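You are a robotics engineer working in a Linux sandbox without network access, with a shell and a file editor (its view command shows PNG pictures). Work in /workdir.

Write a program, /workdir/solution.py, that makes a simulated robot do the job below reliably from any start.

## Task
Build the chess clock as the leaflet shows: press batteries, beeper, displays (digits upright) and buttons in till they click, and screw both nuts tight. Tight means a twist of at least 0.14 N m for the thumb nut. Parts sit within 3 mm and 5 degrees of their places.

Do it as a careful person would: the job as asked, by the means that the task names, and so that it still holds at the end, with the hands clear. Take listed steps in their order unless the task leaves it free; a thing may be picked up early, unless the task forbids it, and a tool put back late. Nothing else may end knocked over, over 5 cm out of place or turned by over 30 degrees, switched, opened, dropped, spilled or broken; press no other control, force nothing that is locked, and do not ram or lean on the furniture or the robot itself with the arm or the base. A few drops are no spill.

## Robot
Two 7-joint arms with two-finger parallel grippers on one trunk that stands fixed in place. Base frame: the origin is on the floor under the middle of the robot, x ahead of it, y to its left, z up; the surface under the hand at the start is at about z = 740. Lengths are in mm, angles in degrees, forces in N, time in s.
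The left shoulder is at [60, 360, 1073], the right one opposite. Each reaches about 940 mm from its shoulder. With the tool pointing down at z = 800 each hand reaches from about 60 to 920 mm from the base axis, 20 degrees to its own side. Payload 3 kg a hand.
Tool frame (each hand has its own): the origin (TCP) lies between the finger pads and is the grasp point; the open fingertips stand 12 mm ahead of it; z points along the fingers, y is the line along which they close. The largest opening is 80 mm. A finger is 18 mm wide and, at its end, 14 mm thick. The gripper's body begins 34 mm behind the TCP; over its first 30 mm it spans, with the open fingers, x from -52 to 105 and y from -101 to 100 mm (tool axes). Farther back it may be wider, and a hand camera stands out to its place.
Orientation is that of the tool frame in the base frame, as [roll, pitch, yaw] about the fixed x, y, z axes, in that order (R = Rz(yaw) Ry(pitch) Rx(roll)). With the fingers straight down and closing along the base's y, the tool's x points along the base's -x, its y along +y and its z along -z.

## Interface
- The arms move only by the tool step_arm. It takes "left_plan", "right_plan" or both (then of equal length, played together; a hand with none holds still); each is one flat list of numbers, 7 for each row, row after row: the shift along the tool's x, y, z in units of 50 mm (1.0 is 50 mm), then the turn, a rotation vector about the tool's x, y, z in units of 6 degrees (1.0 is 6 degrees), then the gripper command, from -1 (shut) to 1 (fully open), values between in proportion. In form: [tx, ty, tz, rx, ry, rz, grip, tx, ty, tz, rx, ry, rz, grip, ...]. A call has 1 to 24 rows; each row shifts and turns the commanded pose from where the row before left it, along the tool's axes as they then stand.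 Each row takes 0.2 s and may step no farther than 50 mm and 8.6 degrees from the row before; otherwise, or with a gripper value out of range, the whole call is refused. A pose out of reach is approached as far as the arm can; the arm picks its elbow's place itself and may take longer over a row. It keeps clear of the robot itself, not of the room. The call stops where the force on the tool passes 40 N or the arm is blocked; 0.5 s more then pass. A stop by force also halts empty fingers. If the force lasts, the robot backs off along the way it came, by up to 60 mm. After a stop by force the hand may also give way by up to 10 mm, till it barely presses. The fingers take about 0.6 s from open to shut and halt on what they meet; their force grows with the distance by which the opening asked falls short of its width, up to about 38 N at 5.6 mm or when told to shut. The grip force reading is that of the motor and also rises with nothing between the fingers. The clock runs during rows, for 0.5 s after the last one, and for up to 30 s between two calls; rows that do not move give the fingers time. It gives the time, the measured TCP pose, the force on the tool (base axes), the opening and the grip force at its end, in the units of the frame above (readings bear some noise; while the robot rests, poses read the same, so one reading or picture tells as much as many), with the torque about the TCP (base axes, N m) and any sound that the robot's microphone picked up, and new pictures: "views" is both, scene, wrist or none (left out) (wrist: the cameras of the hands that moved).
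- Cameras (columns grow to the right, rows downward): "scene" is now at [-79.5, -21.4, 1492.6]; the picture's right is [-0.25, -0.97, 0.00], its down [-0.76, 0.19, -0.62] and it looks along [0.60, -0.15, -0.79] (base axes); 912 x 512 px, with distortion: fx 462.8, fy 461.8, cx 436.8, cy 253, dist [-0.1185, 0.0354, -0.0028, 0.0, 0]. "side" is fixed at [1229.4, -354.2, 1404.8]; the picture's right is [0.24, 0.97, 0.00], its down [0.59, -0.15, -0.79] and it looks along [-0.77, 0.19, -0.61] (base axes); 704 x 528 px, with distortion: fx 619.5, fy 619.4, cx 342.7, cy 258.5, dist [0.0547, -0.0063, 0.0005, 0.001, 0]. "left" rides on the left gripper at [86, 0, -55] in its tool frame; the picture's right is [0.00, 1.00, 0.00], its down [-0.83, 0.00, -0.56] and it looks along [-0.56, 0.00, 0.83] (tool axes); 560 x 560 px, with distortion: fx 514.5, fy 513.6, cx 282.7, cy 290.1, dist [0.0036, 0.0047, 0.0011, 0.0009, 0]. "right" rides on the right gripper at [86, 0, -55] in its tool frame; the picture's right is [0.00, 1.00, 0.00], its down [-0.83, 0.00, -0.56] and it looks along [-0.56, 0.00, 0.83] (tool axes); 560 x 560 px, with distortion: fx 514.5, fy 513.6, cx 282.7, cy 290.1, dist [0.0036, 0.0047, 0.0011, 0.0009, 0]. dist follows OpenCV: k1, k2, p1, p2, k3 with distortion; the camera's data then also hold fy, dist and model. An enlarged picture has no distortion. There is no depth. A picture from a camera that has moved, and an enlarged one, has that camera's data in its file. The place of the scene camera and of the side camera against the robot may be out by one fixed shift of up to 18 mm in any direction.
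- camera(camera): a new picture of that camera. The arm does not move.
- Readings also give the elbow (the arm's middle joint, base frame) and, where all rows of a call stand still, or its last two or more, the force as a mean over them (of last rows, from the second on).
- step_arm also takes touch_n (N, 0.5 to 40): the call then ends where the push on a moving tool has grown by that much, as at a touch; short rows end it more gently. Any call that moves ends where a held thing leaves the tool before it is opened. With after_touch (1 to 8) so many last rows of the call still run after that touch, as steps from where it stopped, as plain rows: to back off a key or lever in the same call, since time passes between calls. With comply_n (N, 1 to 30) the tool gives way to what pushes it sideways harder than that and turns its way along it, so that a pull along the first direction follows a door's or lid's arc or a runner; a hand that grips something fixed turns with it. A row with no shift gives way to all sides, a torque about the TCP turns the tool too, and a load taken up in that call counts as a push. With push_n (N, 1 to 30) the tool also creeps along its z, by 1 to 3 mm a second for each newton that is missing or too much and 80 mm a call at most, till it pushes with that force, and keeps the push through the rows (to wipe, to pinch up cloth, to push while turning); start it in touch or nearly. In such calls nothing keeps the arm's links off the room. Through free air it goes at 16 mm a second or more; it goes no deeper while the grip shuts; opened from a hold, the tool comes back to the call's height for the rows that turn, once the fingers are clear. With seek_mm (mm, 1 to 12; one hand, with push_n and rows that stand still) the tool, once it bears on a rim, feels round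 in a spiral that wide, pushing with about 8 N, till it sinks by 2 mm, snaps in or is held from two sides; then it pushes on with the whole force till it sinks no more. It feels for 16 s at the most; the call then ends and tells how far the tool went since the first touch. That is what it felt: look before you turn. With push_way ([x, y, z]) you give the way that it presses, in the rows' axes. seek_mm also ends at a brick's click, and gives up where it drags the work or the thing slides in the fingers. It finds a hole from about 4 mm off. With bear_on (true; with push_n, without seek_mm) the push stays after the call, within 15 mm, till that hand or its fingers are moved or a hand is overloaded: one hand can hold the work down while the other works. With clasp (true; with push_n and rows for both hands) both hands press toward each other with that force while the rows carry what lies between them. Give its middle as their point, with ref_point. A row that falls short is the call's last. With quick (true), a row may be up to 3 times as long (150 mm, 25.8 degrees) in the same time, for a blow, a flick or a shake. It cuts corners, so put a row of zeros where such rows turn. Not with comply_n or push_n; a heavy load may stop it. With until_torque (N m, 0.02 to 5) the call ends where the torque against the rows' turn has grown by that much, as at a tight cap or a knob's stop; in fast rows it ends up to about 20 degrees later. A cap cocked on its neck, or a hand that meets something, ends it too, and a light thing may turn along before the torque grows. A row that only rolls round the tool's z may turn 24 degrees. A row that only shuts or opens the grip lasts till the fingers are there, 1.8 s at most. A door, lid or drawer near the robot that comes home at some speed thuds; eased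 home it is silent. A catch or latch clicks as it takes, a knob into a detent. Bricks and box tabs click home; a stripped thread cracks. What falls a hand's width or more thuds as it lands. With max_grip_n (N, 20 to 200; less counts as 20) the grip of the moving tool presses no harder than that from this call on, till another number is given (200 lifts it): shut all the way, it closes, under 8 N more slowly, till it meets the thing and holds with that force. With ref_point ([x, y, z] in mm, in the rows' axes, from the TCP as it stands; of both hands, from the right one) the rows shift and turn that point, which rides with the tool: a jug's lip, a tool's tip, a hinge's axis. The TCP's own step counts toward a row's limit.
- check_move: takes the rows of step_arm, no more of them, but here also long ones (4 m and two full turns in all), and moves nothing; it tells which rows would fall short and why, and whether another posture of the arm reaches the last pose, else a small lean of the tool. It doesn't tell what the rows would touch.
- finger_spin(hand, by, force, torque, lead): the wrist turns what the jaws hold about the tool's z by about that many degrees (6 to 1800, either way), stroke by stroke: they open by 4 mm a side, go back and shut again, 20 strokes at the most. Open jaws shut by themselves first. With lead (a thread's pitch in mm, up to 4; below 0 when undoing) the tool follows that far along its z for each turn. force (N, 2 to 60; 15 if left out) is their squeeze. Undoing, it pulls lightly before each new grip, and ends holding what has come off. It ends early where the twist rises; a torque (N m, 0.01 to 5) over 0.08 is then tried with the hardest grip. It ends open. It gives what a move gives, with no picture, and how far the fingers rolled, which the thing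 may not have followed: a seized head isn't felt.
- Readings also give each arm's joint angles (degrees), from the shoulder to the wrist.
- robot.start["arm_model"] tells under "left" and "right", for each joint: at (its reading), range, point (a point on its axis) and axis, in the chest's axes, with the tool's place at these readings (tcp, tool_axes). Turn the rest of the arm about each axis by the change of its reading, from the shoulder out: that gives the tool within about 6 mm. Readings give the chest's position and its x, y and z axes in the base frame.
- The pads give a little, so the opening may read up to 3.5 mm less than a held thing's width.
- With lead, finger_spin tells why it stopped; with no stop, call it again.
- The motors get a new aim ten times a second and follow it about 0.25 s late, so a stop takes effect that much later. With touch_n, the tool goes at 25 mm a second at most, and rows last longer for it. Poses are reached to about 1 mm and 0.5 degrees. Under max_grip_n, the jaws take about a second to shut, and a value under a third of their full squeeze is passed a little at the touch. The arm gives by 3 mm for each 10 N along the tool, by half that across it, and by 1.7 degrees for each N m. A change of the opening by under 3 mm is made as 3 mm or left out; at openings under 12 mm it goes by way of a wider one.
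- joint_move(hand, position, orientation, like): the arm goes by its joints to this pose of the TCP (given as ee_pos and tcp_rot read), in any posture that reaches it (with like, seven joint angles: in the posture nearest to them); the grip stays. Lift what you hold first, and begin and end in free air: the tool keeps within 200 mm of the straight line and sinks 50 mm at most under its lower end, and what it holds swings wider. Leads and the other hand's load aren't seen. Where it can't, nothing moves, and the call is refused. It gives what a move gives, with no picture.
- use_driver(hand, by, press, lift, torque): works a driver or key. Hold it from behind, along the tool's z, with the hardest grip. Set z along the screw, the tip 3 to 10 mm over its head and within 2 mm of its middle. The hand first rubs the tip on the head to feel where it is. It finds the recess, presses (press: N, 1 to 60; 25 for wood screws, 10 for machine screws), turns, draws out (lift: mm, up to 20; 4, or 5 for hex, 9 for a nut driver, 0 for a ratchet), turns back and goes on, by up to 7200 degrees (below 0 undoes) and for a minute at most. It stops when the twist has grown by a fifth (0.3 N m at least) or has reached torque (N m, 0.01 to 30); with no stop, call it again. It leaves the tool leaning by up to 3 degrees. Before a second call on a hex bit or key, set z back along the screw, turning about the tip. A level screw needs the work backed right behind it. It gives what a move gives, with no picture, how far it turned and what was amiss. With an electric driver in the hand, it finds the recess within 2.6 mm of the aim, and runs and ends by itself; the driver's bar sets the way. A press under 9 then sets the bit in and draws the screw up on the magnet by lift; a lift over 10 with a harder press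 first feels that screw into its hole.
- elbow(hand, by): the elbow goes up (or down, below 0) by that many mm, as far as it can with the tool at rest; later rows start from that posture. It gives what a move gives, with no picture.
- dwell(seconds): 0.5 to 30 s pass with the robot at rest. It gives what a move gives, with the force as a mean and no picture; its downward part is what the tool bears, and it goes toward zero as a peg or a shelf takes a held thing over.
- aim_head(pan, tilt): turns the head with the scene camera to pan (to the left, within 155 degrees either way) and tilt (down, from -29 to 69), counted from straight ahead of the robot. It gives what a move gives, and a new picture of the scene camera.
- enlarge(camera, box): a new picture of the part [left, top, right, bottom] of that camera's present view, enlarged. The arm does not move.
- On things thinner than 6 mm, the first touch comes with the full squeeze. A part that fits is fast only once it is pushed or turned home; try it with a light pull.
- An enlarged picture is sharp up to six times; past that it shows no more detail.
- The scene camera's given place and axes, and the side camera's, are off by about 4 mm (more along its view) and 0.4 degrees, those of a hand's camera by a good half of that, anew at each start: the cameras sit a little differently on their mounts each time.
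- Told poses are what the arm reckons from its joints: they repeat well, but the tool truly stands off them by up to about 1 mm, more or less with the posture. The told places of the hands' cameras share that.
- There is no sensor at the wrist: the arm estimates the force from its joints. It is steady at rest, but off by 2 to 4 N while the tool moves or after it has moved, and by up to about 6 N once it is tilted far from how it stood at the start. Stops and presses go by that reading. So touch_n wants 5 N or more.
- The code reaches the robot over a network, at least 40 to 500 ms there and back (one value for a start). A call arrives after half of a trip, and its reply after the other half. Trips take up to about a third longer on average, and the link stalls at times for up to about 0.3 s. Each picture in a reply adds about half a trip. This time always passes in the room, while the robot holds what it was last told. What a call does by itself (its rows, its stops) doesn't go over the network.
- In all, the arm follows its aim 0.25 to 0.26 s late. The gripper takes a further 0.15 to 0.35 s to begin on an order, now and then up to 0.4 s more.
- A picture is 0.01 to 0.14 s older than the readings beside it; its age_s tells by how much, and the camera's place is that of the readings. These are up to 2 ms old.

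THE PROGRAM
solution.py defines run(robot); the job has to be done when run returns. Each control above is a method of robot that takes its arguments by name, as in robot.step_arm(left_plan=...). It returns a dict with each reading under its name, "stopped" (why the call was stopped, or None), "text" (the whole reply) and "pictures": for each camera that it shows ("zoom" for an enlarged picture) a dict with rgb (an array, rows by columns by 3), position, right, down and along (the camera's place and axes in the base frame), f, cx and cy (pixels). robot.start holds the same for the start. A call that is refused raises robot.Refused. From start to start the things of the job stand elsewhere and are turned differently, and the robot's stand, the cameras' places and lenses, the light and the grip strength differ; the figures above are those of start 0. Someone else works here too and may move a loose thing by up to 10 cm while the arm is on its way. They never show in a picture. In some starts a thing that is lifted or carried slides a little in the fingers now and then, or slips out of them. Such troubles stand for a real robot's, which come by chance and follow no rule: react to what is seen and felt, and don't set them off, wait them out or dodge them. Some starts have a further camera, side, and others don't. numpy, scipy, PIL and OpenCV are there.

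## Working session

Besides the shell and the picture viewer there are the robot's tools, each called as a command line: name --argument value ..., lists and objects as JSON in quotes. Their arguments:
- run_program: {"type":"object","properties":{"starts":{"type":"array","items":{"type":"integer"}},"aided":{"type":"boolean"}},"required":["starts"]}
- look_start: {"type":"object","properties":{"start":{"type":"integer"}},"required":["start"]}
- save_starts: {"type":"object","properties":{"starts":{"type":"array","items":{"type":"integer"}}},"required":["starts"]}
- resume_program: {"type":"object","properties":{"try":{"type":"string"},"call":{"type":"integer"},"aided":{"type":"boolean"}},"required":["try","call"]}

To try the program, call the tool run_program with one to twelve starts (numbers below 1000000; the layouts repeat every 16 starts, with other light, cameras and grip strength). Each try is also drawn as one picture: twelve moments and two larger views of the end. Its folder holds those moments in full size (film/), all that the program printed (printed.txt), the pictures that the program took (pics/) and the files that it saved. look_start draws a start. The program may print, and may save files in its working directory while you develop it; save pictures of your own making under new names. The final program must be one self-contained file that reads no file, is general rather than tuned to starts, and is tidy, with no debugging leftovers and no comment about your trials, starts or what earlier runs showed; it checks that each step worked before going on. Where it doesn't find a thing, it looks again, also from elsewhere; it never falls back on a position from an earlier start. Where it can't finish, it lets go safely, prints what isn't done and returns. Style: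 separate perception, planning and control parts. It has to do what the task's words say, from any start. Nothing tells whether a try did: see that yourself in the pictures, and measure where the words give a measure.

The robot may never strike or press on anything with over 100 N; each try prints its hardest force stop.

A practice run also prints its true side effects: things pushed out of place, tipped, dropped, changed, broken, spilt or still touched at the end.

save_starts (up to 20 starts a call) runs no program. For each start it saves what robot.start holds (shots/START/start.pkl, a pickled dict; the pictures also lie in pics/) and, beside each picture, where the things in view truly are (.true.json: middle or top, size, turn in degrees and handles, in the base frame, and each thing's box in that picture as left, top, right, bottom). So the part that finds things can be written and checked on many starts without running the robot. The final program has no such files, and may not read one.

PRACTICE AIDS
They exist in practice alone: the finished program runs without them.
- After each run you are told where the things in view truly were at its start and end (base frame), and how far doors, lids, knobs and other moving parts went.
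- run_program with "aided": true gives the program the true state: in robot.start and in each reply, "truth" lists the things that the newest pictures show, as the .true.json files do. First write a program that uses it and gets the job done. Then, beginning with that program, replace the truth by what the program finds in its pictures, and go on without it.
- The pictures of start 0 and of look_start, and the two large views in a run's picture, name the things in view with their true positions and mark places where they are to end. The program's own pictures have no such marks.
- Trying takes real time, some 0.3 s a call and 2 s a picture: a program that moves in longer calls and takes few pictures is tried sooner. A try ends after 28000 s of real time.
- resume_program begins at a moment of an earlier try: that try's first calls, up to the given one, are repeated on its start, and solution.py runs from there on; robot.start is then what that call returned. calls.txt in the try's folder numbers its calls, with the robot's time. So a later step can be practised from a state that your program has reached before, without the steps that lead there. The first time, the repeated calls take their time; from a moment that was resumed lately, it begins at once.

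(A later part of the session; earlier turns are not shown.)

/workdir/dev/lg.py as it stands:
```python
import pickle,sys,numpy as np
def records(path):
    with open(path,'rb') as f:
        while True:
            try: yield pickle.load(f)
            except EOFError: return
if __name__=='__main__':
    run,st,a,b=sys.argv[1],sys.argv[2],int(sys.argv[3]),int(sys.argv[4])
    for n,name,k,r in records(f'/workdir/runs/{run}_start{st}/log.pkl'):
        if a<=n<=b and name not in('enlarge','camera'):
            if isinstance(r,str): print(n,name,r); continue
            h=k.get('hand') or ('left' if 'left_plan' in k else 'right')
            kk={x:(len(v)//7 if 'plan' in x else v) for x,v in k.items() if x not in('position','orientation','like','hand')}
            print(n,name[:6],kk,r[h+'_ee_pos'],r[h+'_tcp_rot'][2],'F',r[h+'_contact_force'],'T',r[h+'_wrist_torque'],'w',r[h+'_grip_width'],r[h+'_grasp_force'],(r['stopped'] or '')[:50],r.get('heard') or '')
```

```bash
cd /workdir && sed -n 200,310p src/36_world.py && cat src/32_search.py && cat tmp/fp.py tmp/fp2.py
```

```text
        shape, place = slot.kind.shape, self.clock.pose @ self.seated[slot]
        rest = self.assembly([other for other in self.seated if other is not slot], case_shape())
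        views = [view.screened([(rest, self.clock.pose)]) for view in views]
        guesses = [place.lifted(share * slot.catch) for share in (0, 0.5, 1)]
        pose = best_refined(views, shape, guesses, [1, 1, 1.5, 1.5, 1.5, 1])
        offset = pose.offset_from(place)
        shown = edge_support(views, shape, pose) > 0.3
        if slot.kind.round:
            shown = shown or np.mean([colour_support(view, slot.kind, pose) for view in views]) > 0.55
        square = slot.kind.round or np.linalg.norm(offset[3:]) < 4.5
        lowest = -2 if slot.kind is NUT else -np.inf        # upside down, a nut seems to sit lower
        return shown and square and np.linalg.norm(offset[:2]) < 2.8 and lowest < offset[2] < slot.catch

    def guided_frame(self, views, base):
        """The case's frame, shifted by as much as the part of that kind sits off its place."""
        if base is CASE:
            return self.clock.pose
        guides = self.assembly([slot for slot in self.seated if base in (slot.kind, slot.base)], Shape("red", 2.0))
        views = [view.screened([(CASE.shape, self.clock.pose)]) for view in views]
        return refine(views, guides, self.clock.pose, [0.6, 0.6, 0.3, 0.1, 0.1, 0.4])


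def grounded(kind, pose):
    """The nearest pose in which a thing lies flat on the table or on a tray."""
    upward, height = kind.rolled(pose).R[2], pose.p[2] - TABLE_Z
    rest = min(kind.rests, key=lambda rest: angle_between(rest.R[2], upward) + abs(rest.p[2] - height) / 10)
    floor = TABLE_Z + TRAY_HEIGHT * (height - rest.p[2] > TRAY_HEIGHT / 2)
    axis = 2 if 1 < rest.tilt < 179 else 0
    return flat_pose([*pose.p[:2], floor], heading(pose.R[:, axis]) - heading(rest.R[:, axis])) @ rest


def best_refined(views, shape, guesses, spread):
    poses = [refine(views, shape, guess, spread) for guess in guesses]
    return max(poses, key=lambda pose: edge_support(views, shape, pose))


def triangulated(views, kind, guess):
    """The pose that a guess leads to: flat on its floor, unless the views speak against it."""
    shape = kind.shape
    rough = fit(views, shape, guess, [8, 8, 8, ASKEW, ASKEW, 10], stages_for(kind))
    free = best_refined(views, shape, [guess, rough], [2, 2, 2, 1 + kind.sway, 1 + kind.sway, 3])
    free = right_way_round(views, kind, free)
    flat = refine(views, shape, grounded(kind, free), [1.5, 1.5, 0.4, 0.05, 0.05, 2])
    return flat if edge_support(views, shape, flat) > 0.93 * edge_support(views, shape, free) else free


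def right_way_round(views, kind, pose):
    """Of a pose and its twin, the one that the thing's marks or its height speak for."""
    def evidence(pose):
        if kind is BUTTON:
            return groove_depth(views, pose)
        if kind is NUT:
            return sum(edge_support(views, kind.shape, way) for way in (pose, grounded(kind, pose)))
        return np.mean([mark_support(view, kind.shape, pose) for view in views])

    if kind.twin is None:
        return pose
    rivals = [refine(views, kind.shape, rival, [1, 1, 1, 1, 1, 2]) for rival in (pose, pose @ kind.twin)]
    return max(rivals, key=evidence)


def groove_depth(views, pose):
    """How much darker than its surroundings the line is where a button's groove should be."""
    depths = []
    for view in views:
        facing = heading(pose.inverse()(view.camera.p))
        band = [[6.5 * level(facing + angle) + (GROOVE_Z + z) * Z_AXIS for angle in range(-40, 41, 8)]
                for z in np.arange(-2.5, 2.55, 0.1)]
        profile = tints(sample(view.smooth, view.project(pose(band))))[..., 2].mean(1)
        depths.append(((profile[:-12] + profile[12:]) / 2 - profile[6:-6]).max())
    return float(np.mean(depths))


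def held_pose(view, kind, gripped):
    """A thing's pose in the fingers, from a view in the tool frame, and whether it has slid there."""
    shape, pivot = kind.shape, Pose([0, 0, FINGERTIP / 2])
    enough = 0.6 * len(Edges(view, shape, gripped)) + 1

    def support(pose):
        return edge_support([view], shape, pose) * min(len(Edges(view, shape, pose)) / enough, 1)

    sagged = [gripped.lifted(sag) for sag in (-4, 0, 4)]
    twisted = [pivot @ Pose([x, 0, z], turn([0, angle, 0])) @ pivot.inverse() @ gripped
               for x, z, angle in itertools.product((-6, 0, 6), (-6, 0, 6), range(-48, 49, 16))]
    pose = firm = refine([view], shape, gripped, [0.8, 0.4, 0.4, 0.3, 0.8, 0.3])
    for guesses in (sagged, twisted):
        slid = max((refine([view], shape, guess, [2.5, 0.4, 2.5, 0.3, 5, 0.3]) for guess in guesses), key=support)
        if support(slid) > 1.15 * support(pose) + 0.03:
            pose = slid
        if kind.large or support(pose) > 0.55:
            break
    return pose, pose is not firm


def strike_thing(colours, thing):
    if thing.kind is LEAFLET:
        colours.strike(*thing.screen, margin=6)
    else:
        colours.strike(*thing.screen, bearing=thing.kind.large)


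def best_of(sightings, count, least):
    """The best so many of the sightings that are good enough and lie apart."""
    kept = []
    for sighting in sorted(sightings, key=lambda sighting: -sighting.score):
        apart = all(np.linalg.norm(sighting.spot - other.spot) > 11 for other in kept)
        if sighting.score >= least and apart:
            kept.append(sighting)
    return kept[:count]


def table_behind(view, point):
    return view.at_height(view.project(point), TABLE_Z)


class Sighting:
    """A pose of a kind of thing, and how well a view bears it out (1 is perfect)."""

    def __init__(self, view, kind, pose):
        self.pose = pose
        self.spot = table_behind(view, pose(kind.middle))
        self.score = ((colour_support(view, kind, pose) + edge_support([view], kind.shape, pose)) / 2
                      + 0.1 * mark_support(view, kind.shape, pose))


class Stencil:
    """The colours that a shape gives a coarse grid of pixels, with a rim of ground round it."""

    CELLS = 40

    def __init__(self, view, kind, pose):
        centre = pose(kind.middle)
        self.step = view.scale(centre) * kind.span / self.CELLS
        self.origin = view.project(centre)
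        corners = (view.project(pose(kind.shape.corners)) - self.origin) / self.step
        self.low = np.floor(corners.min(0).clip(-self.CELLS)).astype(int) - 3
        self.cells = pixel_grid(self.low, corners.max(0).clip(None, self.CELLS) + 4, 1)
        self.pixels = self.origin + self.step * self.cells
        names = view.expected_colours(kind.shape, pose, self.pixels)
        near = cv2.dilate((names != "").astype(np.uint8), np.ones((5, 5), np.uint8)) > 0
        self.weights = colour_weights(names, kind.shape.colour) * near[..., None]
        groups = [(names == name) & near for name in np.unique(names) if name != "any"]
        whole = sum(np.sqrt(group.sum()) for group in groups if (self.weights[group] > 0).any())
        for group in groups:
            own = (self.weights[group] > 0).any()
            self.weights[group] /= np.sqrt(group.sum()) * whole if own else 1.6 * max(group.sum(), 20)


def visible_colours(view, pixels, depth):
    """Colour shares at the pixels, and which of the pixels show things at that depth at all."""
    points = view.camera.p + depth * view.rays(pixels.reshape(-1, 2))
    free = view.contains(pixels) & ~view.hidden(points).reshape(pixels.shape[:-1])
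    return view.colours(pixels), free


def colour_support(view, kind, pose):
    """How well the colours in the picture agree with the shape at that pose."""
    stencil = Stencil(view, kind, pose)
    shares, free = visible_colours(view, stencil.pixels, view.depth(pose(kind.middle)))
    seen = np.maximum(stencil.weights[free], 0).sum()
    return float((stencil.weights * shares)[free].sum() / max(seen, 0.4))


def mark_support(view, shape, pose):
    """From -1 to 1: whether the shape's dark marks are there, if the view can show them."""
    contrasts = []
    for pair in shape.marks:
        pair = np.array(pair, float)
        if view.shows(pose(pair)).all() and not shape.hides(pose.inverse()(view.camera.p), pair, 0).any():
            dark, light = tints(sample(view.smooth, view.project(pose(pair))[None]))[0, :, 2]
            contrasts.append(np.clip((light - dark) / 0.2 - 1, -1, 1))
    return float(np.mean(contrasts)) if contrasts else 0.0


def rest_poses(kind, rest):
    yaws = [0] if kind.round and rest.tilt % 180 < 1 else kind.yaws
    return [flat_pose([0, 0, 0], yaw) @ rest for yaw in yaws]


def stencil_matches(view, kind, pixel, floor, reach, poses):
    """For each resting pose, its best place within reach (mm) of a pixel, with its score."""
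    matches, seen = [], {}
    for pose in poses:
        middle = pose(kind.middle)
        level_z = floor + middle[2]
        centre = view.at_height(pixel, level_z)
        stencil = Stencil(view, kind, pose.shifted(centre - middle))
        shift = int(reach * Stencil.CELLS / kind.span) + 1
        edge = Stencil.CELLS + 5 + shift
        if round(level_z) not in seen:
            pixels = pixel + stencil.step * pixel_grid([-edge] * 2, [edge + 1] * 2, 1)
            shares, free = visible_colours(view, pixels, view.depth(centre))
            seen[round(level_z)] = np.where(free[..., None], shares, np.float32(0.3))
        left, top = stencil.low + edge - shift
        rows, columns = np.array(stencil.weights.shape[:2]) + 2 * shift
        window = seen[round(level_z)][top:top + rows, left:left + columns]
        scores = sum(cv2.matchTemplate(np.ascontiguousarray(window[..., index]),
                                       np.ascontiguousarray(stencil.weights[..., index]), cv2.TM_CCORR)
                     for index in np.flatnonzero(stencil.weights.any((0, 1))))
        _, score, _, cell = cv2.minMaxLoc(scores)
        found = view.at_height(pixel + stencil.step * (np.array(cell) - shift), level_z)
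        matches.append((score, pose.shifted(found - middle)))
    return matches


ASKEW = 12.0                                # the tilt of a thing that has come to lie on others


def resting_spread(kind, sway):
    return [10, 10, 0.4 + sway * kind.span / 200, sway, sway, 15]


def stages_for(kind):
    """Matching stages that begin with a reach to suit the kind's size."""
    wide = [(True, kind.span * share) for share in (0.06, 0.04) if kind.span * share > 6]
    return wide + [stage for stage in ROUGH_STAGES if stage[1] < kind.span / 7] + FINE_STAGES[:3]


def settled(view, kind, pose):
    """The sighting that a rough pose leads to; askew only if it will not do as it rests."""
    sighting = Sighting(view, kind, fit([view], kind.shape, pose, resting_spread(kind, kind.sway), stages_for(kind)))
    if 0.2 < sighting.score < 0.62 and kind in PARTS:
        askew = Sighting(view, kind, fit([view], kind.shape, pose, resting_spread(kind, ASKEW), stages_for(kind)))
        askew.score -= 0.05
        return max(sighting, askew, key=lambda rival: rival.score)
    return sighting


def distinct(matches, apart):
    """The best matches whose turns lie more than that far apart."""
    kept = []
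    for score, pose in sorted(matches, key=lambda match: -match[0]):
        if all(abs(turn_of(pose.R @ other.R.T)[2]) > apart for _, other in kept):
            kept.append((score, pose))
    return kept


def best_near(view, kind, pixel, floor, reach):
    """The best sighting of a kind within reach (mm) of a pixel, resting on that floor."""
    rivals = []
    for rank, rest in enumerate(kind.rests):
        matches = stencil_matches(view, kind, pixel, floor, reach, rest_poses(kind, rest))
        rivals += [(score, pose, 0.03 * min(rank, 2)) for score, pose in distinct(matches, kind.apart)]
    bar = max(0.2, max(rival[0] for rival in rivals) - 0.2)
    sightings = []
    for score, pose, rarity in rivals:
        if score >= bar:
            sightings.append(settled(view, kind, pose))
            sightings[-1].score -= rarity
    return max(sightings, key=lambda sighting: sighting.score, default=None)


class ColourMap:
    """A view's colours at a coarse pitch, with what is already accounted for struck out."""

    def __init__(self, view, pitch):
        self.view = view
        self.step = pitch * view.scale(view.at_height(view.size / 2, TABLE_Z))
        self.pixels = pixel_grid([0, 0], view.size, self.step)
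        self.shares = view.colours(self.pixels)
        self.open = np.ones((len(COLOURS), *self.pixels.shape[:2]), bool)

    def strike(self, shape, pose, margin=2, bearing=False):
        """Strikes out a thing; one that may be bearing a part, only where that would not stand out."""
        corners = self.view.project(pose(shape.corners))
        inside = np.ones_like(self.open[0])
        if self.view.depth(pose(shape.corners)).min() > 1:
            inside = ((self.pixels >= corners.min(0)) & (self.pixels <= corners.max(0))).all(-1)
        names = self.view.expected_colours(shape, pose, self.pixels[inside])
        covered = np.zeros(inside.shape, np.uint8)
        for colour, left_open in zip(COLOURS, self.open):
            covered[inside] = np.isin(names, camouflage(colour)) if bearing else names != ""
            left_open &= cv2.dilate(covered, np.ones((2 * margin + 1,) * 2, np.uint8)) == 0

    def blobs(self, colour, least):
        """Middle pixel and size (mm) of each patch of that colour with at least that area (mm2)."""
        index = COLOURS.index(colour)
        mask = ((cv2.blur(self.shares[..., index], (3, 3)) > 0.45) & self.open[index]).astype(np.uint8)
        _, _, stats, middles = cv2.connectedComponentsWithStats(mask)
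        found = []
        for (*_, width, height, area), middle in zip(stats[1:], middles[1:]):
            pixel = middle * self.step
            pitch = self.step / self.view.scale(self.view.at_height(pixel, TABLE_Z))
            if area * pitch ** 2 >= least:
                found.append((pixel, max(width, height) * pitch))
        return found


import sys,glob,json,cv2,numpy as np
g=globals()
for f in sorted(glob.glob('/workdir/src/*.py')): exec(compile(open(f).read(),f,'exec'),g)
def pic(run,name):
    j=json.load(open(f'/workdir/runs/{run}/pics/{name}.json')); j['rgb']=cv2.imread(f'/workdir/runs/{run}/pics/{name}.png')[...,::-1]; return j
run='056_start2017'
for first in (893,921,1008):
    wide=View(pic(run,f'{first}_scene'),Pose()); tiles=[]; n=first+1
    while glob.glob(f'/workdir/runs/{run}/pics/{n}_zoom.json'): tiles.append(pic(run,f'{n}_zoom')); n+=1
    close=View(stitched(tiles),Pose(),wide.palette)
    W=World([])
    for s in SLOTS[:-1]: W.seat(s,s.pose)
    W.survey(wide,close)
    print(first,[(t.kind.name,t.centre.round().tolist()) for t in W.things]); 
    colours=W.table_map(close,1.3,W.things)
    print(' blobs',[(close.at_height(p,TABLE_Z+10).round().tolist(),round(s)) for p,s in colours.blobs('black',0.06*BLACK_PLUNGER.span**2)],0.06*BLACK_PLUNGER.span**2)
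    px=close.project(np.array([430,-345,TABLE_Z+15.]))
    for p,s in colours.blobs('black',10):
        for fl in W.floors(close,p):
            b=best_near(close,BLACK_PLUNGER,p,fl,14); print('  ',close.at_height(p,TABLE_Z+10).round(),round(s),fl,b and (round(b.score,2),round(b.pose.tilt),round(colour_support(close,BLACK_PLUNGER,b.pose),2),round(edge_support([close],BLACK_PLUNGER.shape,b.pose),2)))
    x,y=px.astype(int); cv2.imwrite('/workdir/tmp/a.png',cv2.resize(stitched(tiles)['rgb'][y-90:y+90,x-120:x+120,::-1],None,fx=4,fy=4))
print(W.outline.round().tolist())
v=View(pic(run,'913_left'),Pose()); W.things=[t for t in W.things if t.kind is not BLACK_PLUNGER]
colours=W.table_map(v,1.3,W.things)
for s in W.sightings(colours,BLACK_PLUNGER,'black'): print('913',s.pose.p.round(),round(s.pose.tilt),round(s.score,2),round(colour_support(v,BLACK_PLUNGER,s.pose),2),round(edge_support([v],BLACK_PLUNGER.shape,s.pose),2), cv2.pointPolygonTest(W.outline,s.pose(BLACK_PLUNGER.middle)[:2],True))
exec(open('/workdir/tmp/fp.py').read().split("for first in")[0])
first=921
wide=View(pic(run,f'{first}_scene'),Pose()); tiles=[]; n=first+1
while glob.glob(f'/workdir/runs/{run}/pics/{n}_zoom.json'): tiles.append(pic(run,f'{n}_zoom')); n+=1
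st=stitched(tiles); close=View(st,Pose(),wide.palette)
K=BLACK_PLUNGER; px=close.project(np.array([462,-263,750.])); x,y=px.astype(int); out=[]
for rest in K.rests:
    m=distinct(stencil_matches(close,K,px,748,14,rest_poses(K,rest)),K.apart)[:1]
    for sc,pose in m:
        s=settled(close,K,pose); print(round(rest.tilt),round(sc,2),round(s.score,2),round(s.pose.tilt),round(colour_support(close,K,s.pose),2),round(edge_support([close],K.shape,s.pose),2),s.pose.p.round())
        im=cv2.resize(st['rgb'][y-60:y+40,x-50:x+50,::-1],None,fx=4,fy=4,interpolation=cv2.INTER_CUBIC)
        for p in close.project(s.pose(K.shape.points)): cv2.circle(im,tuple(int(v) for v in (p-[x-50,y-60]+.5)*4),1,(0,255,0))
        out.append(im)
cv2.imwrite('/workdir/tmp/a.png',np.hstack(out))
```

```bash
cd /workdir && cat src/62_inspector.py src/70_job.py
```

```text
class Inspector:
    """Takes the cameras to where they are needed and keeps the world up to date."""

    HEAD_AIM = {"pan": -6, "tilt": 47}
    WORK_AREA = np.array(list(itertools.product((330, 1000), (-740, 620), [TABLE_Z])))
    STANCES = [(0, 25, 300), (0, 0, 200), (-75, 0, 220), (75, 0, 220), (-40, 20, 220), (40, 20, 220), (0, 38, 200)]

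    def __init__(self, crew):
        self.crew, self.link, self.world = crew, crew.link, crew.world
        self.head_correction = Pose()
        self.looks = collections.Counter()  # for each kind, how many places have been searched

    def head_views(self):
        """A wide picture of the scene camera, and a close one of the table made of enlarged parts."""
        self.crew.park(*self.crew.arms)
        wide = View(self.link.call("aim_head", **self.HEAD_AIM)["pictures"]["scene"], self.head_correction)
        pixels = wide.project(self.WORK_AREA).clip(0, wide.size)
        low, high, size = pixels.min(0), pixels.max(0), np.round(wide.size * 0.28)
        starts = [np.linspace(a, b - step, int((b - a) / (step - 12)) + 1) for a, b, step in zip(low, high, size)]
        corners = np.round(list(itertools.product(*starts)))
        boxes = np.c_[corners, corners + size].astype(int).tolist()
        tiles = [self.link.call("enlarge", camera="scene", box=box)["pictures"]["zoom"] for box in boxes]
        return wide, View(stitched(tiles), self.head_correction, wide.palette)

    def survey(self):
        """Finds everything anew; returns the scene camera's views."""
        views = self.head_views()
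        self.world.survey(*views)
        self.search(self.world.clock.kind)
        return views

    def search(self, kind):
        """Goes on over the table with the hand cameras till a thing of that kind is known."""
        points = [np.array([x, y, TABLE_Z]) for y in (0, 220, 440, -220, -440) for x in (480, 740)]
        if self.world.clock.pose:
            points.insert(0, self.world.clock.centre)
        last = self.looks[kind] + len(points)
        while not self.world.of_kind(kind):
            if self.looks[kind] == last:
                raise Setback(f"no {kind.name} is to be seen")
            vantage = self.crew.planner().vantage(points[self.looks[kind] % len(points)])
            self.looks[kind] += 1
            if vantage:
                vantage.arm.opening = 80
                self.crew.travel(vantage.arm, vantage.pose, leeway=np.inf)
                self.world.discover(vantage.arm.photograph())

    def begin(self):
        """Finds everything, and with it the errors of the scene camera and of one hand's camera."""
        world = self.world
        wide, close = self.survey()
        seen = world.clock.pose
        self.calibrate_hand(self.crew.planner().nearest_arm(seen.p))
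        shift = world.clock.pose.p - seen.p
        close.camera = close.camera.shifted(shift)
        targets = [(CASE.shape, world.clock.pose, [0.2, 0.2, 0.2, 0.05, 0.05, 0.05])]
        targets += [(thing.kind.shape, thing.pose.shifted(shift), [10, 10, 0.3, 0.1, 0.1, 3])
                    for thing in world.of_kind(COVER, *TRAYS)]
        correction, _ = calibrate([close], targets, 12)
        if np.linalg.norm(correction.p) > 35:
            raise Setback("the cameras do not agree on where the case is")
        self.head_correction = correction
        for view in (wide, close):
            view.camera = view.told @ correction
        world.survey(wide, close)

    def calibrate_hand(self, arm):
        """Finds the hand camera's error from pictures of the case from many sides."""
        clock, views = self.world.clock, []
        for yaw, lean, distance in self.STANCES:
            outward = clock.centre - arm.kinematics.shoulder
            pose = viewing_pose(arm, clock.centre, heading(outward) + yaw, lean, distance)
            poses = (pose.shifted(-back * level(heading(outward))) for back in (0, 30, 60))
            pose = next((pose for pose in poses if self.crew.planner().stance(arm, pose, 80) < 12), None)
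            if pose:
                self.crew.travel(arm, pose, leeway=np.inf)
                views.append(arm.photograph())
                if len(views) == 1:
                    self.resight(views[0], clock, 40)
        if len(views) < 3:
            raise Setback(f"the {arm.name} hand cannot get a good look at the case")
        target = clock.kind.shape, grounded(CASE, clock.pose), [10, 10, 0.05, 0.03, 0.03, 10]
        correction, (pose,) = calibrate(views, [target], 3)
        if min(edge_support([view], clock.kind.shape, pose) for view in views) < 0.3:
            raise Setback("the pictures of the case do not agree")
        arm.correction, arm.calibrated, clock.pose, clock.doubt = correction, True, pose, 0.5

    def resight(self, view, thing, reach):
        sighting = self.world.sight(view, thing, reach)
        if sighting is None:
            raise Setback(f"the {thing.kind.name} is not where it was")
        thing.pose = sighting.pose

    def pictures(self, arm, poses, points, margin):
        views = []
        for pose in poses:
            arm.move(pose, leeway=np.inf)
            views.append(arm.photograph(points, margin))
        return views

    def confirm(self, views, kind, pose, failure, least=0.2):
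        if edge_support(views, kind.shape, pose) < least:
            raise Setback(f"the {kind.name} {failure}")
        return pose

    def look_over(self, arm, thing):
        """Finds a thing and its neighbours anew from some way off, and measures it from two sides."""
        world = self.world
        view = arm.photograph(thing.outline, 70)
        self.resight(view, thing, 12 + 0.05 * thing.kind.span)
        for other in world.others(thing, *world.of_kind(LEAFLET)):
            if other.distance(thing.centre)[0] < 70 and view.shows(other.pose(other.kind.shape.points)).mean() > 0.25:
                sighting = world.sight(view, other, 0)
                if sighting:
                    other.pose, other.doubt = sighting.pose, 0.5
        world.discover(view)
        views = self.pictures(arm, self.crew.planner().both_sides(arm, arm.aim), thing.outline, 10)
        thing.pose = self.confirm(views, thing.kind, world.measured(views, thing), "is not where it was")
        thing.doubt = 0.5

    def look_closely(self, arm, thing):
        """Measures a thing once more, from just above it."""
        views = [arm.photograph(thing.outline, 8)]
        pose = refine(views, thing.kind.shape, thing.pose, [1, 1, 0.25, 0.2, 0.2, 1])
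        thing.pose = self.confirm(views, thing.kind, pose, "is not where it was")

    def check_load(self, arm):
        """Measures how a thing sits in the fingers; tells whether it has slid."""
        load = arm.load
        view = arm.photograph((arm.pose @ load.pose)(load.kind.shape.corners), 8)
        view.camera, view.screens = arm.mount, arm.screens(Pose())[:1]
        pose, slid = held_pose(view, load.kind, load.gripped)
        self.confirm([view], load.kind, pose, "does not sit in the fingers as it did", 0.2 if load.kind.large else 0.4)
        load.pose = load.kind.rolled(pose, Z_AXIS)
        if slid:
            load.gripped = load.pose
        return slid

    def look_across(self, taker, giver):
        """The pose of the giver's load as the taker's camera sees it, which also reads a display's face."""
        load, believed = giver.load, giver.pose @ giver.load.pose
        sides = [taker.aim.shifted(taker.aim.R[:, 1] * shift) for shift in (35, -35, 0)]
        views = [view.screened(giver.screens(giver.pose)[:1])
                 for view in self.pictures(taker, sides, believed(load.kind.shape.corners), 10)]
        pose = refine(views, load.kind.shape, believed, [1.5, 1.5, 1.5, 0.7, 0.7, 0.7])
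        if load.kind is DISPLAY and right_way_round(views, DISPLAY, pose).R[:, 0] @ pose.R[:, 0] < 0:
            load.gripped, load.pose, pose = (turned @ DISPLAY.twin for turned in (load.gripped, load.pose, pose))
        return self.confirm(views, load.kind, pose, f"does not show in the {giver.name} hand")

    def find_clock(self, arm, earlier=()):
        """Measures the clock in a new picture and the earlier ones; returns them all."""
        clock = self.world.clock
        views = [*earlier, arm.photograph(clock.outline, 15)]
        clock.pose = self.confirm(views, clock.kind, self.world.tracked(views), "is not where it was")
        return views

    def check_seat(self, slot):
        """Looks whether a part that was let go of sits in its place; if it seems not to, from other sides too."""
        clock = self.world.clock
        for skew in (0, 40, 80):
            arm = self.crew.bring_over(clock.pose(slot.top + 85 * Z_AXIS), 80, 0, skew)
            views = self.pictures(arm, self.crew.planner().both_sides(arm, arm.aim), clock.outline, 15)
            clock.pose = self.confirm(views, clock.kind, self.world.tracked(views), "is not where it was")
            if self.world.sits(views, slot):
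                return True
        return False


# ======================================================================================
# The job
# ======================================================================================


class Job:
    """The leaflet's steps in their order, each tried again after a setback."""

    ATTEMPTS = 12

    def __init__(self, robot):
        self.crew = Crew(Link(robot))
        self.world = self.crew.world
        self.inspector = Inspector(self.crew)
        self.handler = Handler(self.crew, self.inspector)
        self.fitter = Fitter(self.crew, self.inspector, self.handler)
        self.missed = set()                 # the kinds for which a search has failed

    def steps(self):
        """The name and action of each step, and whether the later ones depend on it."""
        yield "find the parts", self.inspector.begin, True
        yield "bring the case within reach", self.bring_case_near, True
        yield "check the hands' cameras", self.calibrate_hands, True
        for slot in SLOTS:
            yield f"put the {slot.name} in", functools.partial(self.install, slot), True
            if slot.kind is NUT:
                yield f"tighten the {slot.name}", functools.partial(self.fitter.tighten, slot), False

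    def calibrate_hands(self):
        for arm in self.crew.arms:
            if not arm.calibrated:
                self.inspector.calibrate_hand(arm)

    def clear_away(self, things, pose):
        """Takes things to where they are not in the way of the case at that pose."""
        for thing in things:
            self.handler.put_aside(self.handler.pick_up([thing]), [pose(CASE.shape.corners * [1.3, 1.5, 1])])

    def bring_case_near(self):
        if self.crew.planner().slots_in_reach():
            return
        clock, sites = self.world.clock, FloorPlan(self.world, self.crew.arms).site()
        if not sites:
            raise Setback("there is no room for the case nearer by")
        self.clear_away(self.world.parts_within(sites[0], FloorPlan.ELBOW_ROOM), sites[0])
        self.handler.set_down(self.handler.pick_up([clock]), sites)
        self.inspector.survey()
        if not self.crew.planner().slots_in_reach():
            raise Setback("the case is still too far off")

    def look_for(self, kind):
        """Searches the table for a kind; at the first failure it takes the loose cover off what may lie under it."""
        try:
            self.inspector.search(kind)
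        except Setback:
            for cover in () if kind in self.missed else self.world.of_kind(COVER):
                self.handler.put_aside(self.handler.pick_up([cover]), [cover.outline])
            self.missed.add(kind)
            raise

    def candidates(self, kind):
        """The things of a kind to choose from; those that keep failing are searched for anew."""
        world = self.world
        if all(len(world.mishaps_at(thing)) > 1 for thing in world.of_kind(kind)):
            world.things = world.others(*world.of_kind(kind))
            self.look_for(kind)
        strays = world.parts_within(world.clock.pose, -3)
        self.clear_away([thing for thing in strays if thing.kind is not kind], world.clock.pose)
        return [thing for thing in strays if thing.kind is kind] or world.of_kind(kind)

    def fetch(self, slot):
        """Gets a part into a hand that can put it into the slot; returns that arm."""
        for _ in range(4):
            arm = next((arm for arm in self.crew.arms if arm.load), None)
            arm = arm or self.handler.pick_up(self.candidates(slot.kind), slot)
            planner = self.crew.planner()
            if not planner.placement(arm, arm.load, slot) and planner.taking(arm, arm.load):
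                arm = self.handler.hand_over(arm)
            if planner.placement(arm, arm.load, slot):
                return arm
            self.handler.put_aside(arm, slot=slot)
        raise Setback(f"the {slot.name} cannot be brought to the clock")

    def install(self, slot):
        if slot not in self.world.seated:
            self.fitter.insert(self.fetch(slot), slot)
        self.fitter.settle(slot)

    def recover(self, kept=None):
        """Sees what the hands still hold; unless that is of the kept kind, puts it down and looks round."""
        arms = self.crew.arms
        self.crew.link.call("dwell", seconds=1)
        for arm in arms:
            arm.aim = arm.pose
            if arm.load and arm.width < arm.load.width - 4:
                arm.load = None
        if all(arm.load for arm in arms):
            self.handler.release(arms[0], 8)
        for arm in arms:
            if arm.load and arm.load.kind is not kept:
                self.handler.put_aside(arm)
        if not any(arm.load for arm in arms):
            self.inspector.survey()

    def persist(self, action):
        """Tells whether the action has worked out in one of its attempts."""
        wanted = next((slot.kind for slot in SLOTS if slot not in self.world.seated), None)
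        for attempt in range(self.ATTEMPTS):
            try:
                if attempt:
                    self.recover(wanted if attempt % 2 else None)
                action()
                return True
            except (Setback, ValueError, IndexError, cv2.error) as setback:
                print(f"Setback: {setback}.")
        return False

    def withdraw(self):
        """Puts down what the hands hold and takes them clear."""
        if any(arm.load for arm in self.crew.arms):
            self.recover()
        self.crew.park(*self.crew.arms)

    def run(self):
        undone, going = [], True
        for name, action, needed in self.steps():
            if not (going and self.persist(action)):
                undone.append(name)
                going = going and not needed
        if not self.persist(self.withdraw):
            undone.append("take the hands clear")
        print("Not done: " + "; ".join(undone) + "." if undone else "The chess clock is built.")


def run(robot):
    Job(robot).run()
```

```bash
cd /workdir && ls dev tmp/*.py | head -120; ls runs | tail -30; cat dev/debug.py; cat tmp/first.py
```

```text
tmp/an1.py
tmp/an2.py
tmp/an3.py
tmp/bp.py
tmp/c1.py
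tmp/drops.py
tmp/drops3.py
tmp/e1.py
tmp/e10.py
tmp/e11.py
tmp/e12.py
tmp/e2.py
tmp/e3.py
tmp/e4.py
tmp/final_v10.py
tmp/final_v11.py
tmp/final_v7.py
tmp/first.py
tmp/flip.py
tmp/fp.py
tmp/fp2.py
tmp/hd.py
tmp/jm.py
tmp/last.py
tmp/lk.py
tmp/lo.py
tmp/m1.py
tmp/m2.py
tmp/ms.py
tmp/ms2.py
tmp/nut.py
tmp/nuttwin.py
tmp/p1.py
tmp/p2.py
tmp/p3.py
tmp/p4.py
tmp/p5.py
tmp/pa.py
tmp/pl.py
tmp/r.py
tmp/state.py
tmp/stress.py
tmp/t.py
tmp/t1.py
tmp/t10.py
tmp/t11.py
tmp/t12.py
tmp/t13.py
tmp/t14.py
tmp/t15.py
tmp/t16.py
tmp/t2.py
tmp/t20.py
tmp/t21.py
tmp/t22.py
tmp/t23.py
tmp/t3.py
tmp/t30.py
tmp/t4.py
tmp/t5.py
tmp/t6.py
tmp/t7.py
tmp/t8.py
tmp/t9.py
tmp/t_pl.py
tmp/truth.py
tmp/tw.py
tmp/u1.py
tmp/u2.py
tmp/u3.py
tmp/u4.py
tmp/u5.py
tmp/u6.py
tmp/wo.py

dev:
base.py
collect.py
core.py
cover.py
data.py
debug.py
dims.py
drops.py
drops2.py
dumps.py
ed.py
exp1.py
exp2.py
exp3.py
exp4.py
exp5.py
exp6.py
exp7.py
feel.py
judge.py
lg.py
m.py
maps.py
measure.py
mk.sh
models0.py
mont.py
n.sh
nuts.py
pics.py
rect.py
replay.py
res.sh
show.py
stage.py
sum.sh
surveys.py
tail.sh
tr.py
unused.py
054_start155
054_start156
054_start157
054_start2000
054_start2008
055_start2000
056_start2012
056_start2013
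056_start2014
056_start2015
056_start2016
056_start2017
056_start2018
056_start2019
056_start2020
056_start2021
056_start2022
056_start2023
057_start158
057_start159
057_start160
057_start161
057_start162
057_start163
057_start164
057_start165
057_start166
057_start167
057_start168
057_start169

# ---- dev layer
import pickle, base64, os, time, traceback
DBG={'n':0,'calls':0}
Pose.__repr__=lambda self:f'at {np.round(self.p, 1)}, turned {self.yaw:.1f}, tilted {self.tilt:.1f}'
def note(*a): print(f"[{DBG['calls']}]",*a,flush=True)
def overlay(views,shape,pose,tag):
    ims=[]
    for view in views:
        im=np.clip(view.rgb[...,::-1]*(170/max(np.percentile(view.rgb,97),60)),0,255).astype('u1').copy()
        for u in Edges(view,shape,pose).pixels: cv2.circle(im,(int(u[0]*16),int(u[1]*16)),14,(255,255,0),-1,cv2.LINE_AA,4)
        ims.append(im)
    DBG['n']+=1; cv2.imwrite(f"o{DBG['calls']:04d}_{tag.replace(' ','_')}.jpg",np.hstack(ims))
def dump(tag,**k):
    for key,v in k.items():
        if key=='views': k[key]=[dict(rgb=w.rgb,focal=w.focal,centre=w.centre,camera=(w.camera.p,w.camera.R),told=(w.told.p,w.told.R),cast=w.palette.cast,screens=[(shape_name(s),P.p,P.R) for s,P in w.screens]) for w in v]
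        elif isinstance(v,Pose): k[key]=(v.p,v.R)
    pickle.dump(k,open(f"d{DBG['calls']:04d}_{tag.replace(' ','_')}.pkl",'wb'))
def shape_name(s):
    for k in [CASE,*PARTS,*TRAYS]:
        if k.shape is s: return k.name
    return round(2*s.boxes[0,:,1].mean().__abs__()-14) if len(s.boxes)==6 else 'clock'
RAW={}
def wrap_method(cls,name):
    def deco(f):
        old=RAW[name]=getattr(cls,name); setattr(cls,name,lambda self,*a,**k:f(old,self,*a,**k))
    return deco
def r1(v): return np.round(np.asarray(v,float),1).tolist()
def logcall(name,k,r):
    if DBG.get('replay'): return
    if isinstance(r,dict): r={**r,'pictures':{c:{**p,'rgb':cv2.imencode('.png',p['rgb'])[1] if DBG.get('full') else None} for c,p in (r.get('pictures') or {}).items()}}
    with open('log.pkl','ab') as f: pickle.dump((DBG['calls'],name,k,r),f)
@wrap_method(Link,'__init__')
def _(old,self,robot):
    old(self,robot); logcall('start',{},robot.start)
    if 'STATE' in globals():
        pic=dict(rgb=np.random.randint(90,110,(560,560,3)).astype('u1'),f=514.,cx=280.,cy=280.,position=[0,0,0],right=[1,0,0],down=[0,1,0],along=[0,0,1])
        self.readings['pictures']={'left':pic,'right':pic}
@wrap_method(Link,'call')
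def _(old,self,name,**k):
    try: r=old(self,name,**k)
    except Setback as e: DBG['calls']+=1; logcall(name,k,str(e)); raise
    DBG['calls']+=1; logcall(name,k,r)
    if r.get('heard') or (r['stopped'] and "row's line" not in r['stopped']): note('   !',name,r.get('heard',''),(r['stopped'] or '')[:110])
    if name=='finger_spin': note(r[k['hand']+'_ee_pos'],'   ',[l[:150] for l in r['text'].split('\n') if not l.startswith(('left','right','chest','head p','time_s','heard'))])
    return r
@wrap_method(Inspector,'calibrate_hand')
def _(old,self,arm):
    old(self,arm); note('calib',arm.name,r1(arm.correction.offset_from(Pose())),self.world.clock.pose)
@wrap_method(World,'measured')
def _(old,self,views,thing):
    P=old(self,views,thing); overlay(views,thing.kind.shape,P,'m_'+thing.kind.name); dump('m',views=views,kind=thing.kind.name,pose=P,before=thing.pose)
    note(' measured',thing.kind.name,r1(P(thing.kind.middle)),'tilt%.1f'%P.tilt,'d',r1(P(thing.kind.middle)-thing.centre),'sup',[round(edge_support([v],thing.kind.shape,P),2) for v in views]); return P
@wrap_method(World,'tracked')
def _(old,self,views):
    P=old(self,views); k=self.clock.kind; overlay(views,k.shape,P,'t'); note(' clock',r1(P.offset_from(self.clock.pose)[[0,1,2,5]]),'sup',[round(edge_support([v],k.shape,P),2) for v in views]); return P
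_held=held_pose
def held_pose(view,kind,believed):
    shape=kind.shape; P,slid=_held(view,kind,believed); n=shape_name(shape); overlay([view],shape,P,'h_'+n); dump('h',views=[view],kind=n,pose=P,before=believed)
    note(' held',n,r1(P.offset_from(believed)),'sup%.2f'%edge_support([view],shape,P),'SLID' if slid else ''); return P,slid
@wrap_method(Inspector,'confirm')
def _(old,self,views,kind,pose,failure,least=0.2):
    DBG['last']=(views,kind,pose); DBG['sup']=edge_support(views,kind.shape,pose)
    if DBG['sup']<least: overlay(views,kind.shape,pose,'FAIL'); dump('fail',views=views,kind=kind.name,pose=pose)
    return old(self,views,kind,pose,failure,least)
@wrap_method(Inspector,'look_closely')
def _(old,self,arm,thing):
    b=thing.pose; old(self,arm,thing); note(' close',r1(thing.pose.offset_from(b)),'sup%.2f'%DBG['sup']); overlay(DBG['last'][0],thing.kind.shape,thing.pose,'c')
@wrap_method(Inspector,'look_across')
def _(old,self,taker,giver):
    P=old(self,taker,giver); note(' across',r1(P.offset_from(giver.pose@giver.load.pose)),'sup%.2f'%DBG['sup']); overlay(DBG['last'][0],giver.load.kind.shape,P,'x'); return P
_best_refined=best_refined
def best_refined(views,shape,guesses,spread):
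    P=_best_refined(views,shape,guesses,spread); DBG['br']=(views,P); return P
@wrap_method(World,'sits')
def _(old,self,views,slot):
    ok=old(self,views,slot); V,P=DBG['br']; note(' seat',slot.name,r1(P.offset_from(self.clock.pose@self.seated[slot])),'sup%.2f'%edge_support(V,slot.kind.shape,P),'' if ok else 'BAD')
    if not ok: overlay(V,slot.kind.shape,P,'BADSEAT')
    return ok
@wrap_method(World,'survey')
def _(old,self,wide,close):
    old(self,wide,close); miss=[(k.name,self.unseen(k)) for k in [LEAFLET,*TRAYS,*PARTS] if self.unseen(k)]; note(' survey unseen',miss)
    im=np.clip(close.rgb[...,::-1]*(190/max(np.percentile(close.rgb,97),60)),0,255).astype('u1').copy()
    for t in self.things:
        for u in Edges(close,t.kind.shape,t.pose).pixels: cv2.circle(im,(int(u[0]*16),int(u[1]*16)),14,(255,255,0),-1,cv2.LINE_AA,4)
    cv2.imwrite(f"o{DBG['calls']:04d}_survey.jpg",im); dump('survey',views=[wide,close],seated=[(s.name,P.p,P.R) for s,P in self.seated.items()])
@wrap_method(World,'discover')
def _(old,self,view):
    n=len(self.things); old(self,view)
    for t in self.things[n:]: note(' discovered',t.kind.name,r1(t.centre),round(t.pose.tilt))
@wrap_method(Inspector,'resight')
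def _(old,self,view,thing,reach):
    try: old(self,view,thing,reach)
    except Setback: overlay([view],thing.kind.shape,thing.pose,'LOST'); dump('lost',views=[view],kind=thing.kind.name,pose=thing.pose); raise
@wrap_method(Inspector,'search')
def _(old,self,kind):
    if not self.world.of_kind(kind): note(' SEARCH',kind.name)
    old(self,kind)
@wrap_method(Handler,'set_down')
def _(old,self,arm,poses):
    DBG['ref']=None; t=arm.load.thing; old(self,arm,poses); note(' DOWN',t.kind.name,arm.name,t.pose)
@wrap_method(Handler,'hand_over')
def _(old,self,arm):
    note(' handover'); return old(self,arm)
@wrap_method(Handler,'grip')
def _(old,self,arm,thing,grasp,tool):
    old(self,arm,thing,grasp,tool); note(' grip',arm.name,thing.kind.name,arm.width,'at',r1(arm.load.pose.p),'err',r1((tool.inverse()@arm.pose).offset_from(Pose())))
@wrap_method(Arm,'swing')
def _(old,self,pose,joints):
    note(' swing',r1(self.joints),r1(joints)); old(self,pose,joints)
def save_state(job,tag):
    W=job.world; pk=lambda P:(P.p,P.R)
    S=dict(calls=DBG['calls'],outline=W.outline,things=[('clock' if t is W.clock else t.kind.name,pk(t.pose),t.doubt) for t in W.things],seated=[(s.name,pk(P)) for s,P in W.seated.items()],head=pk(job.inspector.head_correction),
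      arms=[dict(cor=pk(a.correction),cast=a.palette.cast,opening=a.opening,aim=pk(a.aim),drift=a.drift,lens=(a.lens.focal,a.lens.centre),kin=a.kinematics.__dict__|dict(efforts={},tool=pk(a.kinematics.tool)),load=a.load and (a.load.kind.name,pk(a.load.pose),a.load.width)) for a in job.crew.arms])
    pickle.dump(S,open(f"s{DBG['calls']:04d}_{tag.replace(' ','_')}.pkl",'wb'))
def load_state(job,S):
    W=job.world; K={k.name:k for k in [CASE,LEAFLET,*TRAYS,*PARTS]}; DBG['calls']=S['calls']; W.outline=S['outline']; job.inspector.head_correction=Pose(*S['head'])
    for n,P in S['seated']: W.seat(next(s for s in SLOTS if s.name==n),Pose(*P))
    for n,P,d in S['things']:
        t=W.clock if n=='clock' else Thing(K[n],None); t.pose,t.doubt=Pose(*P),d; W.things.append(t)
    for a,s in zip(job.crew.arms,S['arms']):
        a.calibrated=True; a.correction=Pose(*s['cor']); a.palette=Palette.__new__(Palette); a.palette.cast=s['cast']; a.opening=s['opening']; a.aim=Pose(*s['aim']); a.drift=s['drift']; a.lens.focal,a.lens.centre=s['lens']
        a.kinematics.__dict__.update(s['kin']|dict(tool=Pose(*s['kin']['tool'])))
        if s['load']: a.load=Load(Thing(K[s['load'][0]],Pose()),Pose(*s['load'][1]),s['load'][2])
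import sys as _sys, builtins as _b
def quiet(f):
    """All prints go to notes.txt; only the last lines are echoed."""
    def g(robot):
        if DBG.get('replay'): return f(robot)
        out=_sys.stdout; _sys.stdout=open('notes.txt','w')
        try: f(robot)
        except Exception: traceback.print_exc(file=_sys.stdout)
        finally: _sys.stdout.close(); _sys.stdout=out; print(''.join(l[:160]+'\n' for l in open('notes.txt').read().split('\n')[-2:-1]))
    return g
@wrap_method(Fitter,'lower')
def _(old,self,arm,slot,tool,frame):
    DBG['ref']=(tool,frame); save_state(DBG['job'],'above '+slot.name); note(' frame',r1(frame.offset_from(self.world.clock.pose))); old(self,arm,slot,tool,frame)
@wrap_method(Arm,'feel')
def _(old,self,shift,force,pace=2.0):
    t=old(self,shift,force,pace)
    if DBG.get('ref') and self.load: tool,frame=DBG['ref']; note('  feel',force,t,r1(frame.R.T@(self.pose.p-tool.p)),'F',r1(self.force),'w',self.width)
    return t
@wrap_method(Job,'__init__')
def _(old,self,robot):
    old(self,robot); DBG['job']=self
    if 'STATE' in globals(): load_state(self,STATE)
@wrap_method(Job,'install')
def _(old,self,slot):
    note('==',slot.name); old(self,slot); DBG['ref']=None; save_state(self,slot.name)
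@wrap_method(Handler,'look_from')
def _(old,self,pick,backs):
    DBG['ref']=None
    if backs[0]>100: note(' pick',pick.thing.kind.name,pick.arm.name,round(pick.cost),r1(pick.thing.centre))
    return old(self,pick,backs)
@wrap_method(Job,'steps')
def _(old,self):
    skip=[s.name for s in SLOTS[:FIRST]]
    for i,(name,action,needed) in enumerate(old(self)):
        if 'STATE' in globals() and (i<3 or any(s.name in name for s in self.world.seated)): continue
        if any(n in name for n in skip): continue
        def traced(action=action):
            try: action()
            except Setback: raise
            except Exception: traceback.print_exc(file=_sys.stdout); raise
        yield name,traced,needed
        if i==2: save_state(self,'begun')
        if name==globals().get('LAST'): return
@wrap_method(Setback,'__init__')
def _(old,self,*a):
    old(self,*a); note(' SB',str(a[0])[:150])
@wrap_method(Planner,'meeting')
def _(old,self,giver):
    m=old(self,giver); note(' meeting',m and r1(m.tool.p),m and round(m.cost,1)); return m
run=quiet(run)
FIRST=0
```

```bash
cd /workdir && cat dev/surveys.py dev/dumps.py | head -80; ls runs/057_start164 | grep survey; grep -h discovered runs/05[47]*/notes.txt | head -40
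```

```text
"""Benchmark of World.survey on dumped surveys: surveys.py [pattern]"""
import sys; sys.path.insert(0,'/workdir/dev')
import os; os.environ['OMP_NUM_THREADS']=os.environ['OPENBLAS_NUM_THREADS']='1'
from dumps import *
from lg import records
import multiprocessing as mp
cv2.setNumThreads(1)
NAMES={'circuit board':'board','clock cover':'cover','clock display':'display','push button':'button','thumb nut':'nut','clock case':'case'}
def truth_at(d,n):
    T=None
    for i,name,k,r in records(d+'/log.pkl'):
        if i>n: break
        if isinstance(r,dict) and r.get('truth') and name=='aim_head': T=r['truth']
    return T
def world_of(f):
    d=pickle.load(open(f,'rb')); V=[mkview(v) for v in d['views']]; W=World([])
    for n,p,R in d['seated']: W.seat(next(s for s in SLOTS if s.name==n),Pose(p,R))
    return W,V
def one(f):
    n=int(os.path.basename(f)[1:5]); T=truth_at(os.path.dirname(f),n); W,V=world_of(f); t0=time.time()
    RAW['survey'](W,*V); dt=time.time()-t0; out=[]
    C=next((np.array(t['centre']) for t in T if t['name']=='clock case'),None)
    left=[t for t in W.things if t.kind in PARTS]
    for t in T:
        k=NAMES.get(t['name'],t['name']); c=np.array(t['centre'])
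        if k=='case':
            if W.clock.pose is None or np.linalg.norm(W.clock.centre[:2]-c[:2])>25: out.append('MISS case')
            continue
        m=[x for x in left if x.kind.name==k and np.linalg.norm(x.centre[:2]-c[:2])<25]
        if m:
            x=min(m,key=lambda x:np.linalg.norm(x.centre-c)); left.remove(x)
            if k in('display','board','cover') and abs(x.pose.tilt-t['tilt'])>30: out.append(f'TILT {k}')
        elif not any(s.kind.name==k for s in W.seated) or np.linalg.norm(c[:2]-C[:2])>85: out.append(f'miss {k}{[int(v) for v in c]}')
    nuts=[x for x in left if x.kind is NUT]
    out+=[f'FALSE {x.kind.name}{[int(v) for v in x.centre]}' for x in left if x not in nuts[:1]]
    out+=[f'no {k.name}' for k in (LEAFLET,*TRAYS,NUT) if W.unseen(k)]
    for x in W.of_kind(*TRAYS):
        if abs(wrap(x.pose.yaw+90))>10: out.append(f'YAW {x.kind.name} {x.pose.yaw:.0f}')
    for x in W.of_kind(LEAFLET): out.append(f'#{x.pose.p[0]:.0f},{x.pose.p[1]:.0f},{x.pose.yaw:.0f}')
    return f,out,dt
def files():
    F=[]
    for d in sorted(glob.glob('/workdir/runs/04[79]_start*')):
        L=sorted(glob.glob(d+'/d*_survey.pkl')); F+=L[1:2]+L[2::5]
    return F
if __name__=='__main__':
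    F=[f for f in files() if len(sys.argv)<2 or sys.argv[1] in f]
    with mp.Pool(2) as p: R=p.map(one,F)
    for f,out,dt in R:
        if any(o[0]!='#' for o in out): print(f[14:-11],'; '.join(out))
    print(len(R),'surveys, time max %.1f'%max(r[2] for r in R))
import sys,glob,pickle,time; sys.path.insert(0,'/workdir/dev'); from replay import load
g=load(); globals().update(g); import os; os.chdir('/workdir')
K={k.name:k for k in [CASE,LEAFLET,*TRAYS,*PARTS]}
def mkview(d):
    v=View.__new__(View); v.rgb=d['rgb']; v.focal,v.centre=d['focal'],d['centre']; v.size=np.array(v.rgb.shape[1::-1]); v.camera=Pose(*d['camera']); v.told=Pose(*d['told'])
    v.smooth=cv2.GaussianBlur(v.rgb.astype(np.float32),(0,0),0.8); v.palette=Palette.__new__(Palette); v.palette.cast=d['cast']
    v.screens=[(K[n].shape if isinstance(n,str) else fingers_shape(int(n)),Pose(p,R)) for n,p,R in d['screens'] if n!='clock']; return v
def rd(f):
    d=pickle.load(open(f,'rb')); d['views']=[mkview(v) for v in d['views']]
    for k in('pose','before'):
        if k in d: d[k]=Pose(*d[k])
    d['K']=K.get(d['kind']); d['f']=f; return d
def dumps(pat): return (rd(f) for f in sorted(glob.glob('/workdir/runs/'+pat)))
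def draw(items,name='/workdir/tmp/a.png',H=400,W=1600):
    ims=[]
    for view,shape,pose,tag in items:
        im=np.clip(view.rgb[...,::-1]*(190/max(np.percentile(view.rgb,97),40)),0,255).astype('u1').copy()
        for u in Edges(view,shape,pose).pixels: cv2.circle(im,(int(u[0]*16),int(u[1]*16)),16,(255,255,0),-1,cv2.LINE_AA,4)
        im=cv2.resize(im,(H,H),interpolation=cv2.INTER_AREA); cv2.putText(im,tag,(3,14),0,.5,(0,255,0),1); ims.append(im)
    n=W//H; ims+=[ims[0]*0]*(-len(ims)%n); cv2.imwrite(name,np.vstack([np.hstack(ims[i:i+n]) for i in range(0,len(ims),n)]))
d0017_survey.pkl
d0039_survey.pkl
d0267_survey.pkl
d0702_survey.pkl
d0940_survey.pkl
d0968_survey.pkl
d1062_survey.pkl
d1103_survey.pkl
o0017_survey.jpg
o0039_survey.jpg
o0267_survey.jpg
o0702_survey.jpg
o0940_survey.jpg
o0968_survey.jpg
o1062_survey.jpg
o1103_survey.jpg
[684]  discovered button [761.8, -59.0, 746.5] 90
[1000]  discovered nut [477.0, -96.3, 747.0] 0
[134]  discovered button [651.0, -274.8, 754.6] 90
[140]  discovered button [648.9, -279.5, 754.5] 90
[161]  discovered black plunger [550.7, 25.1, 748.9] 74
[395]  discovered black plunger [403.1, -256.6, 758.5] 180
[1035]  discovered black plunger [403.2, -43.1, 748.9] 74
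[1080]  discovered black plunger [846.9, 602.2, 752.7] 61
[1106]  discovered black plunger [424.4, -259.0, 758.5] 0
```

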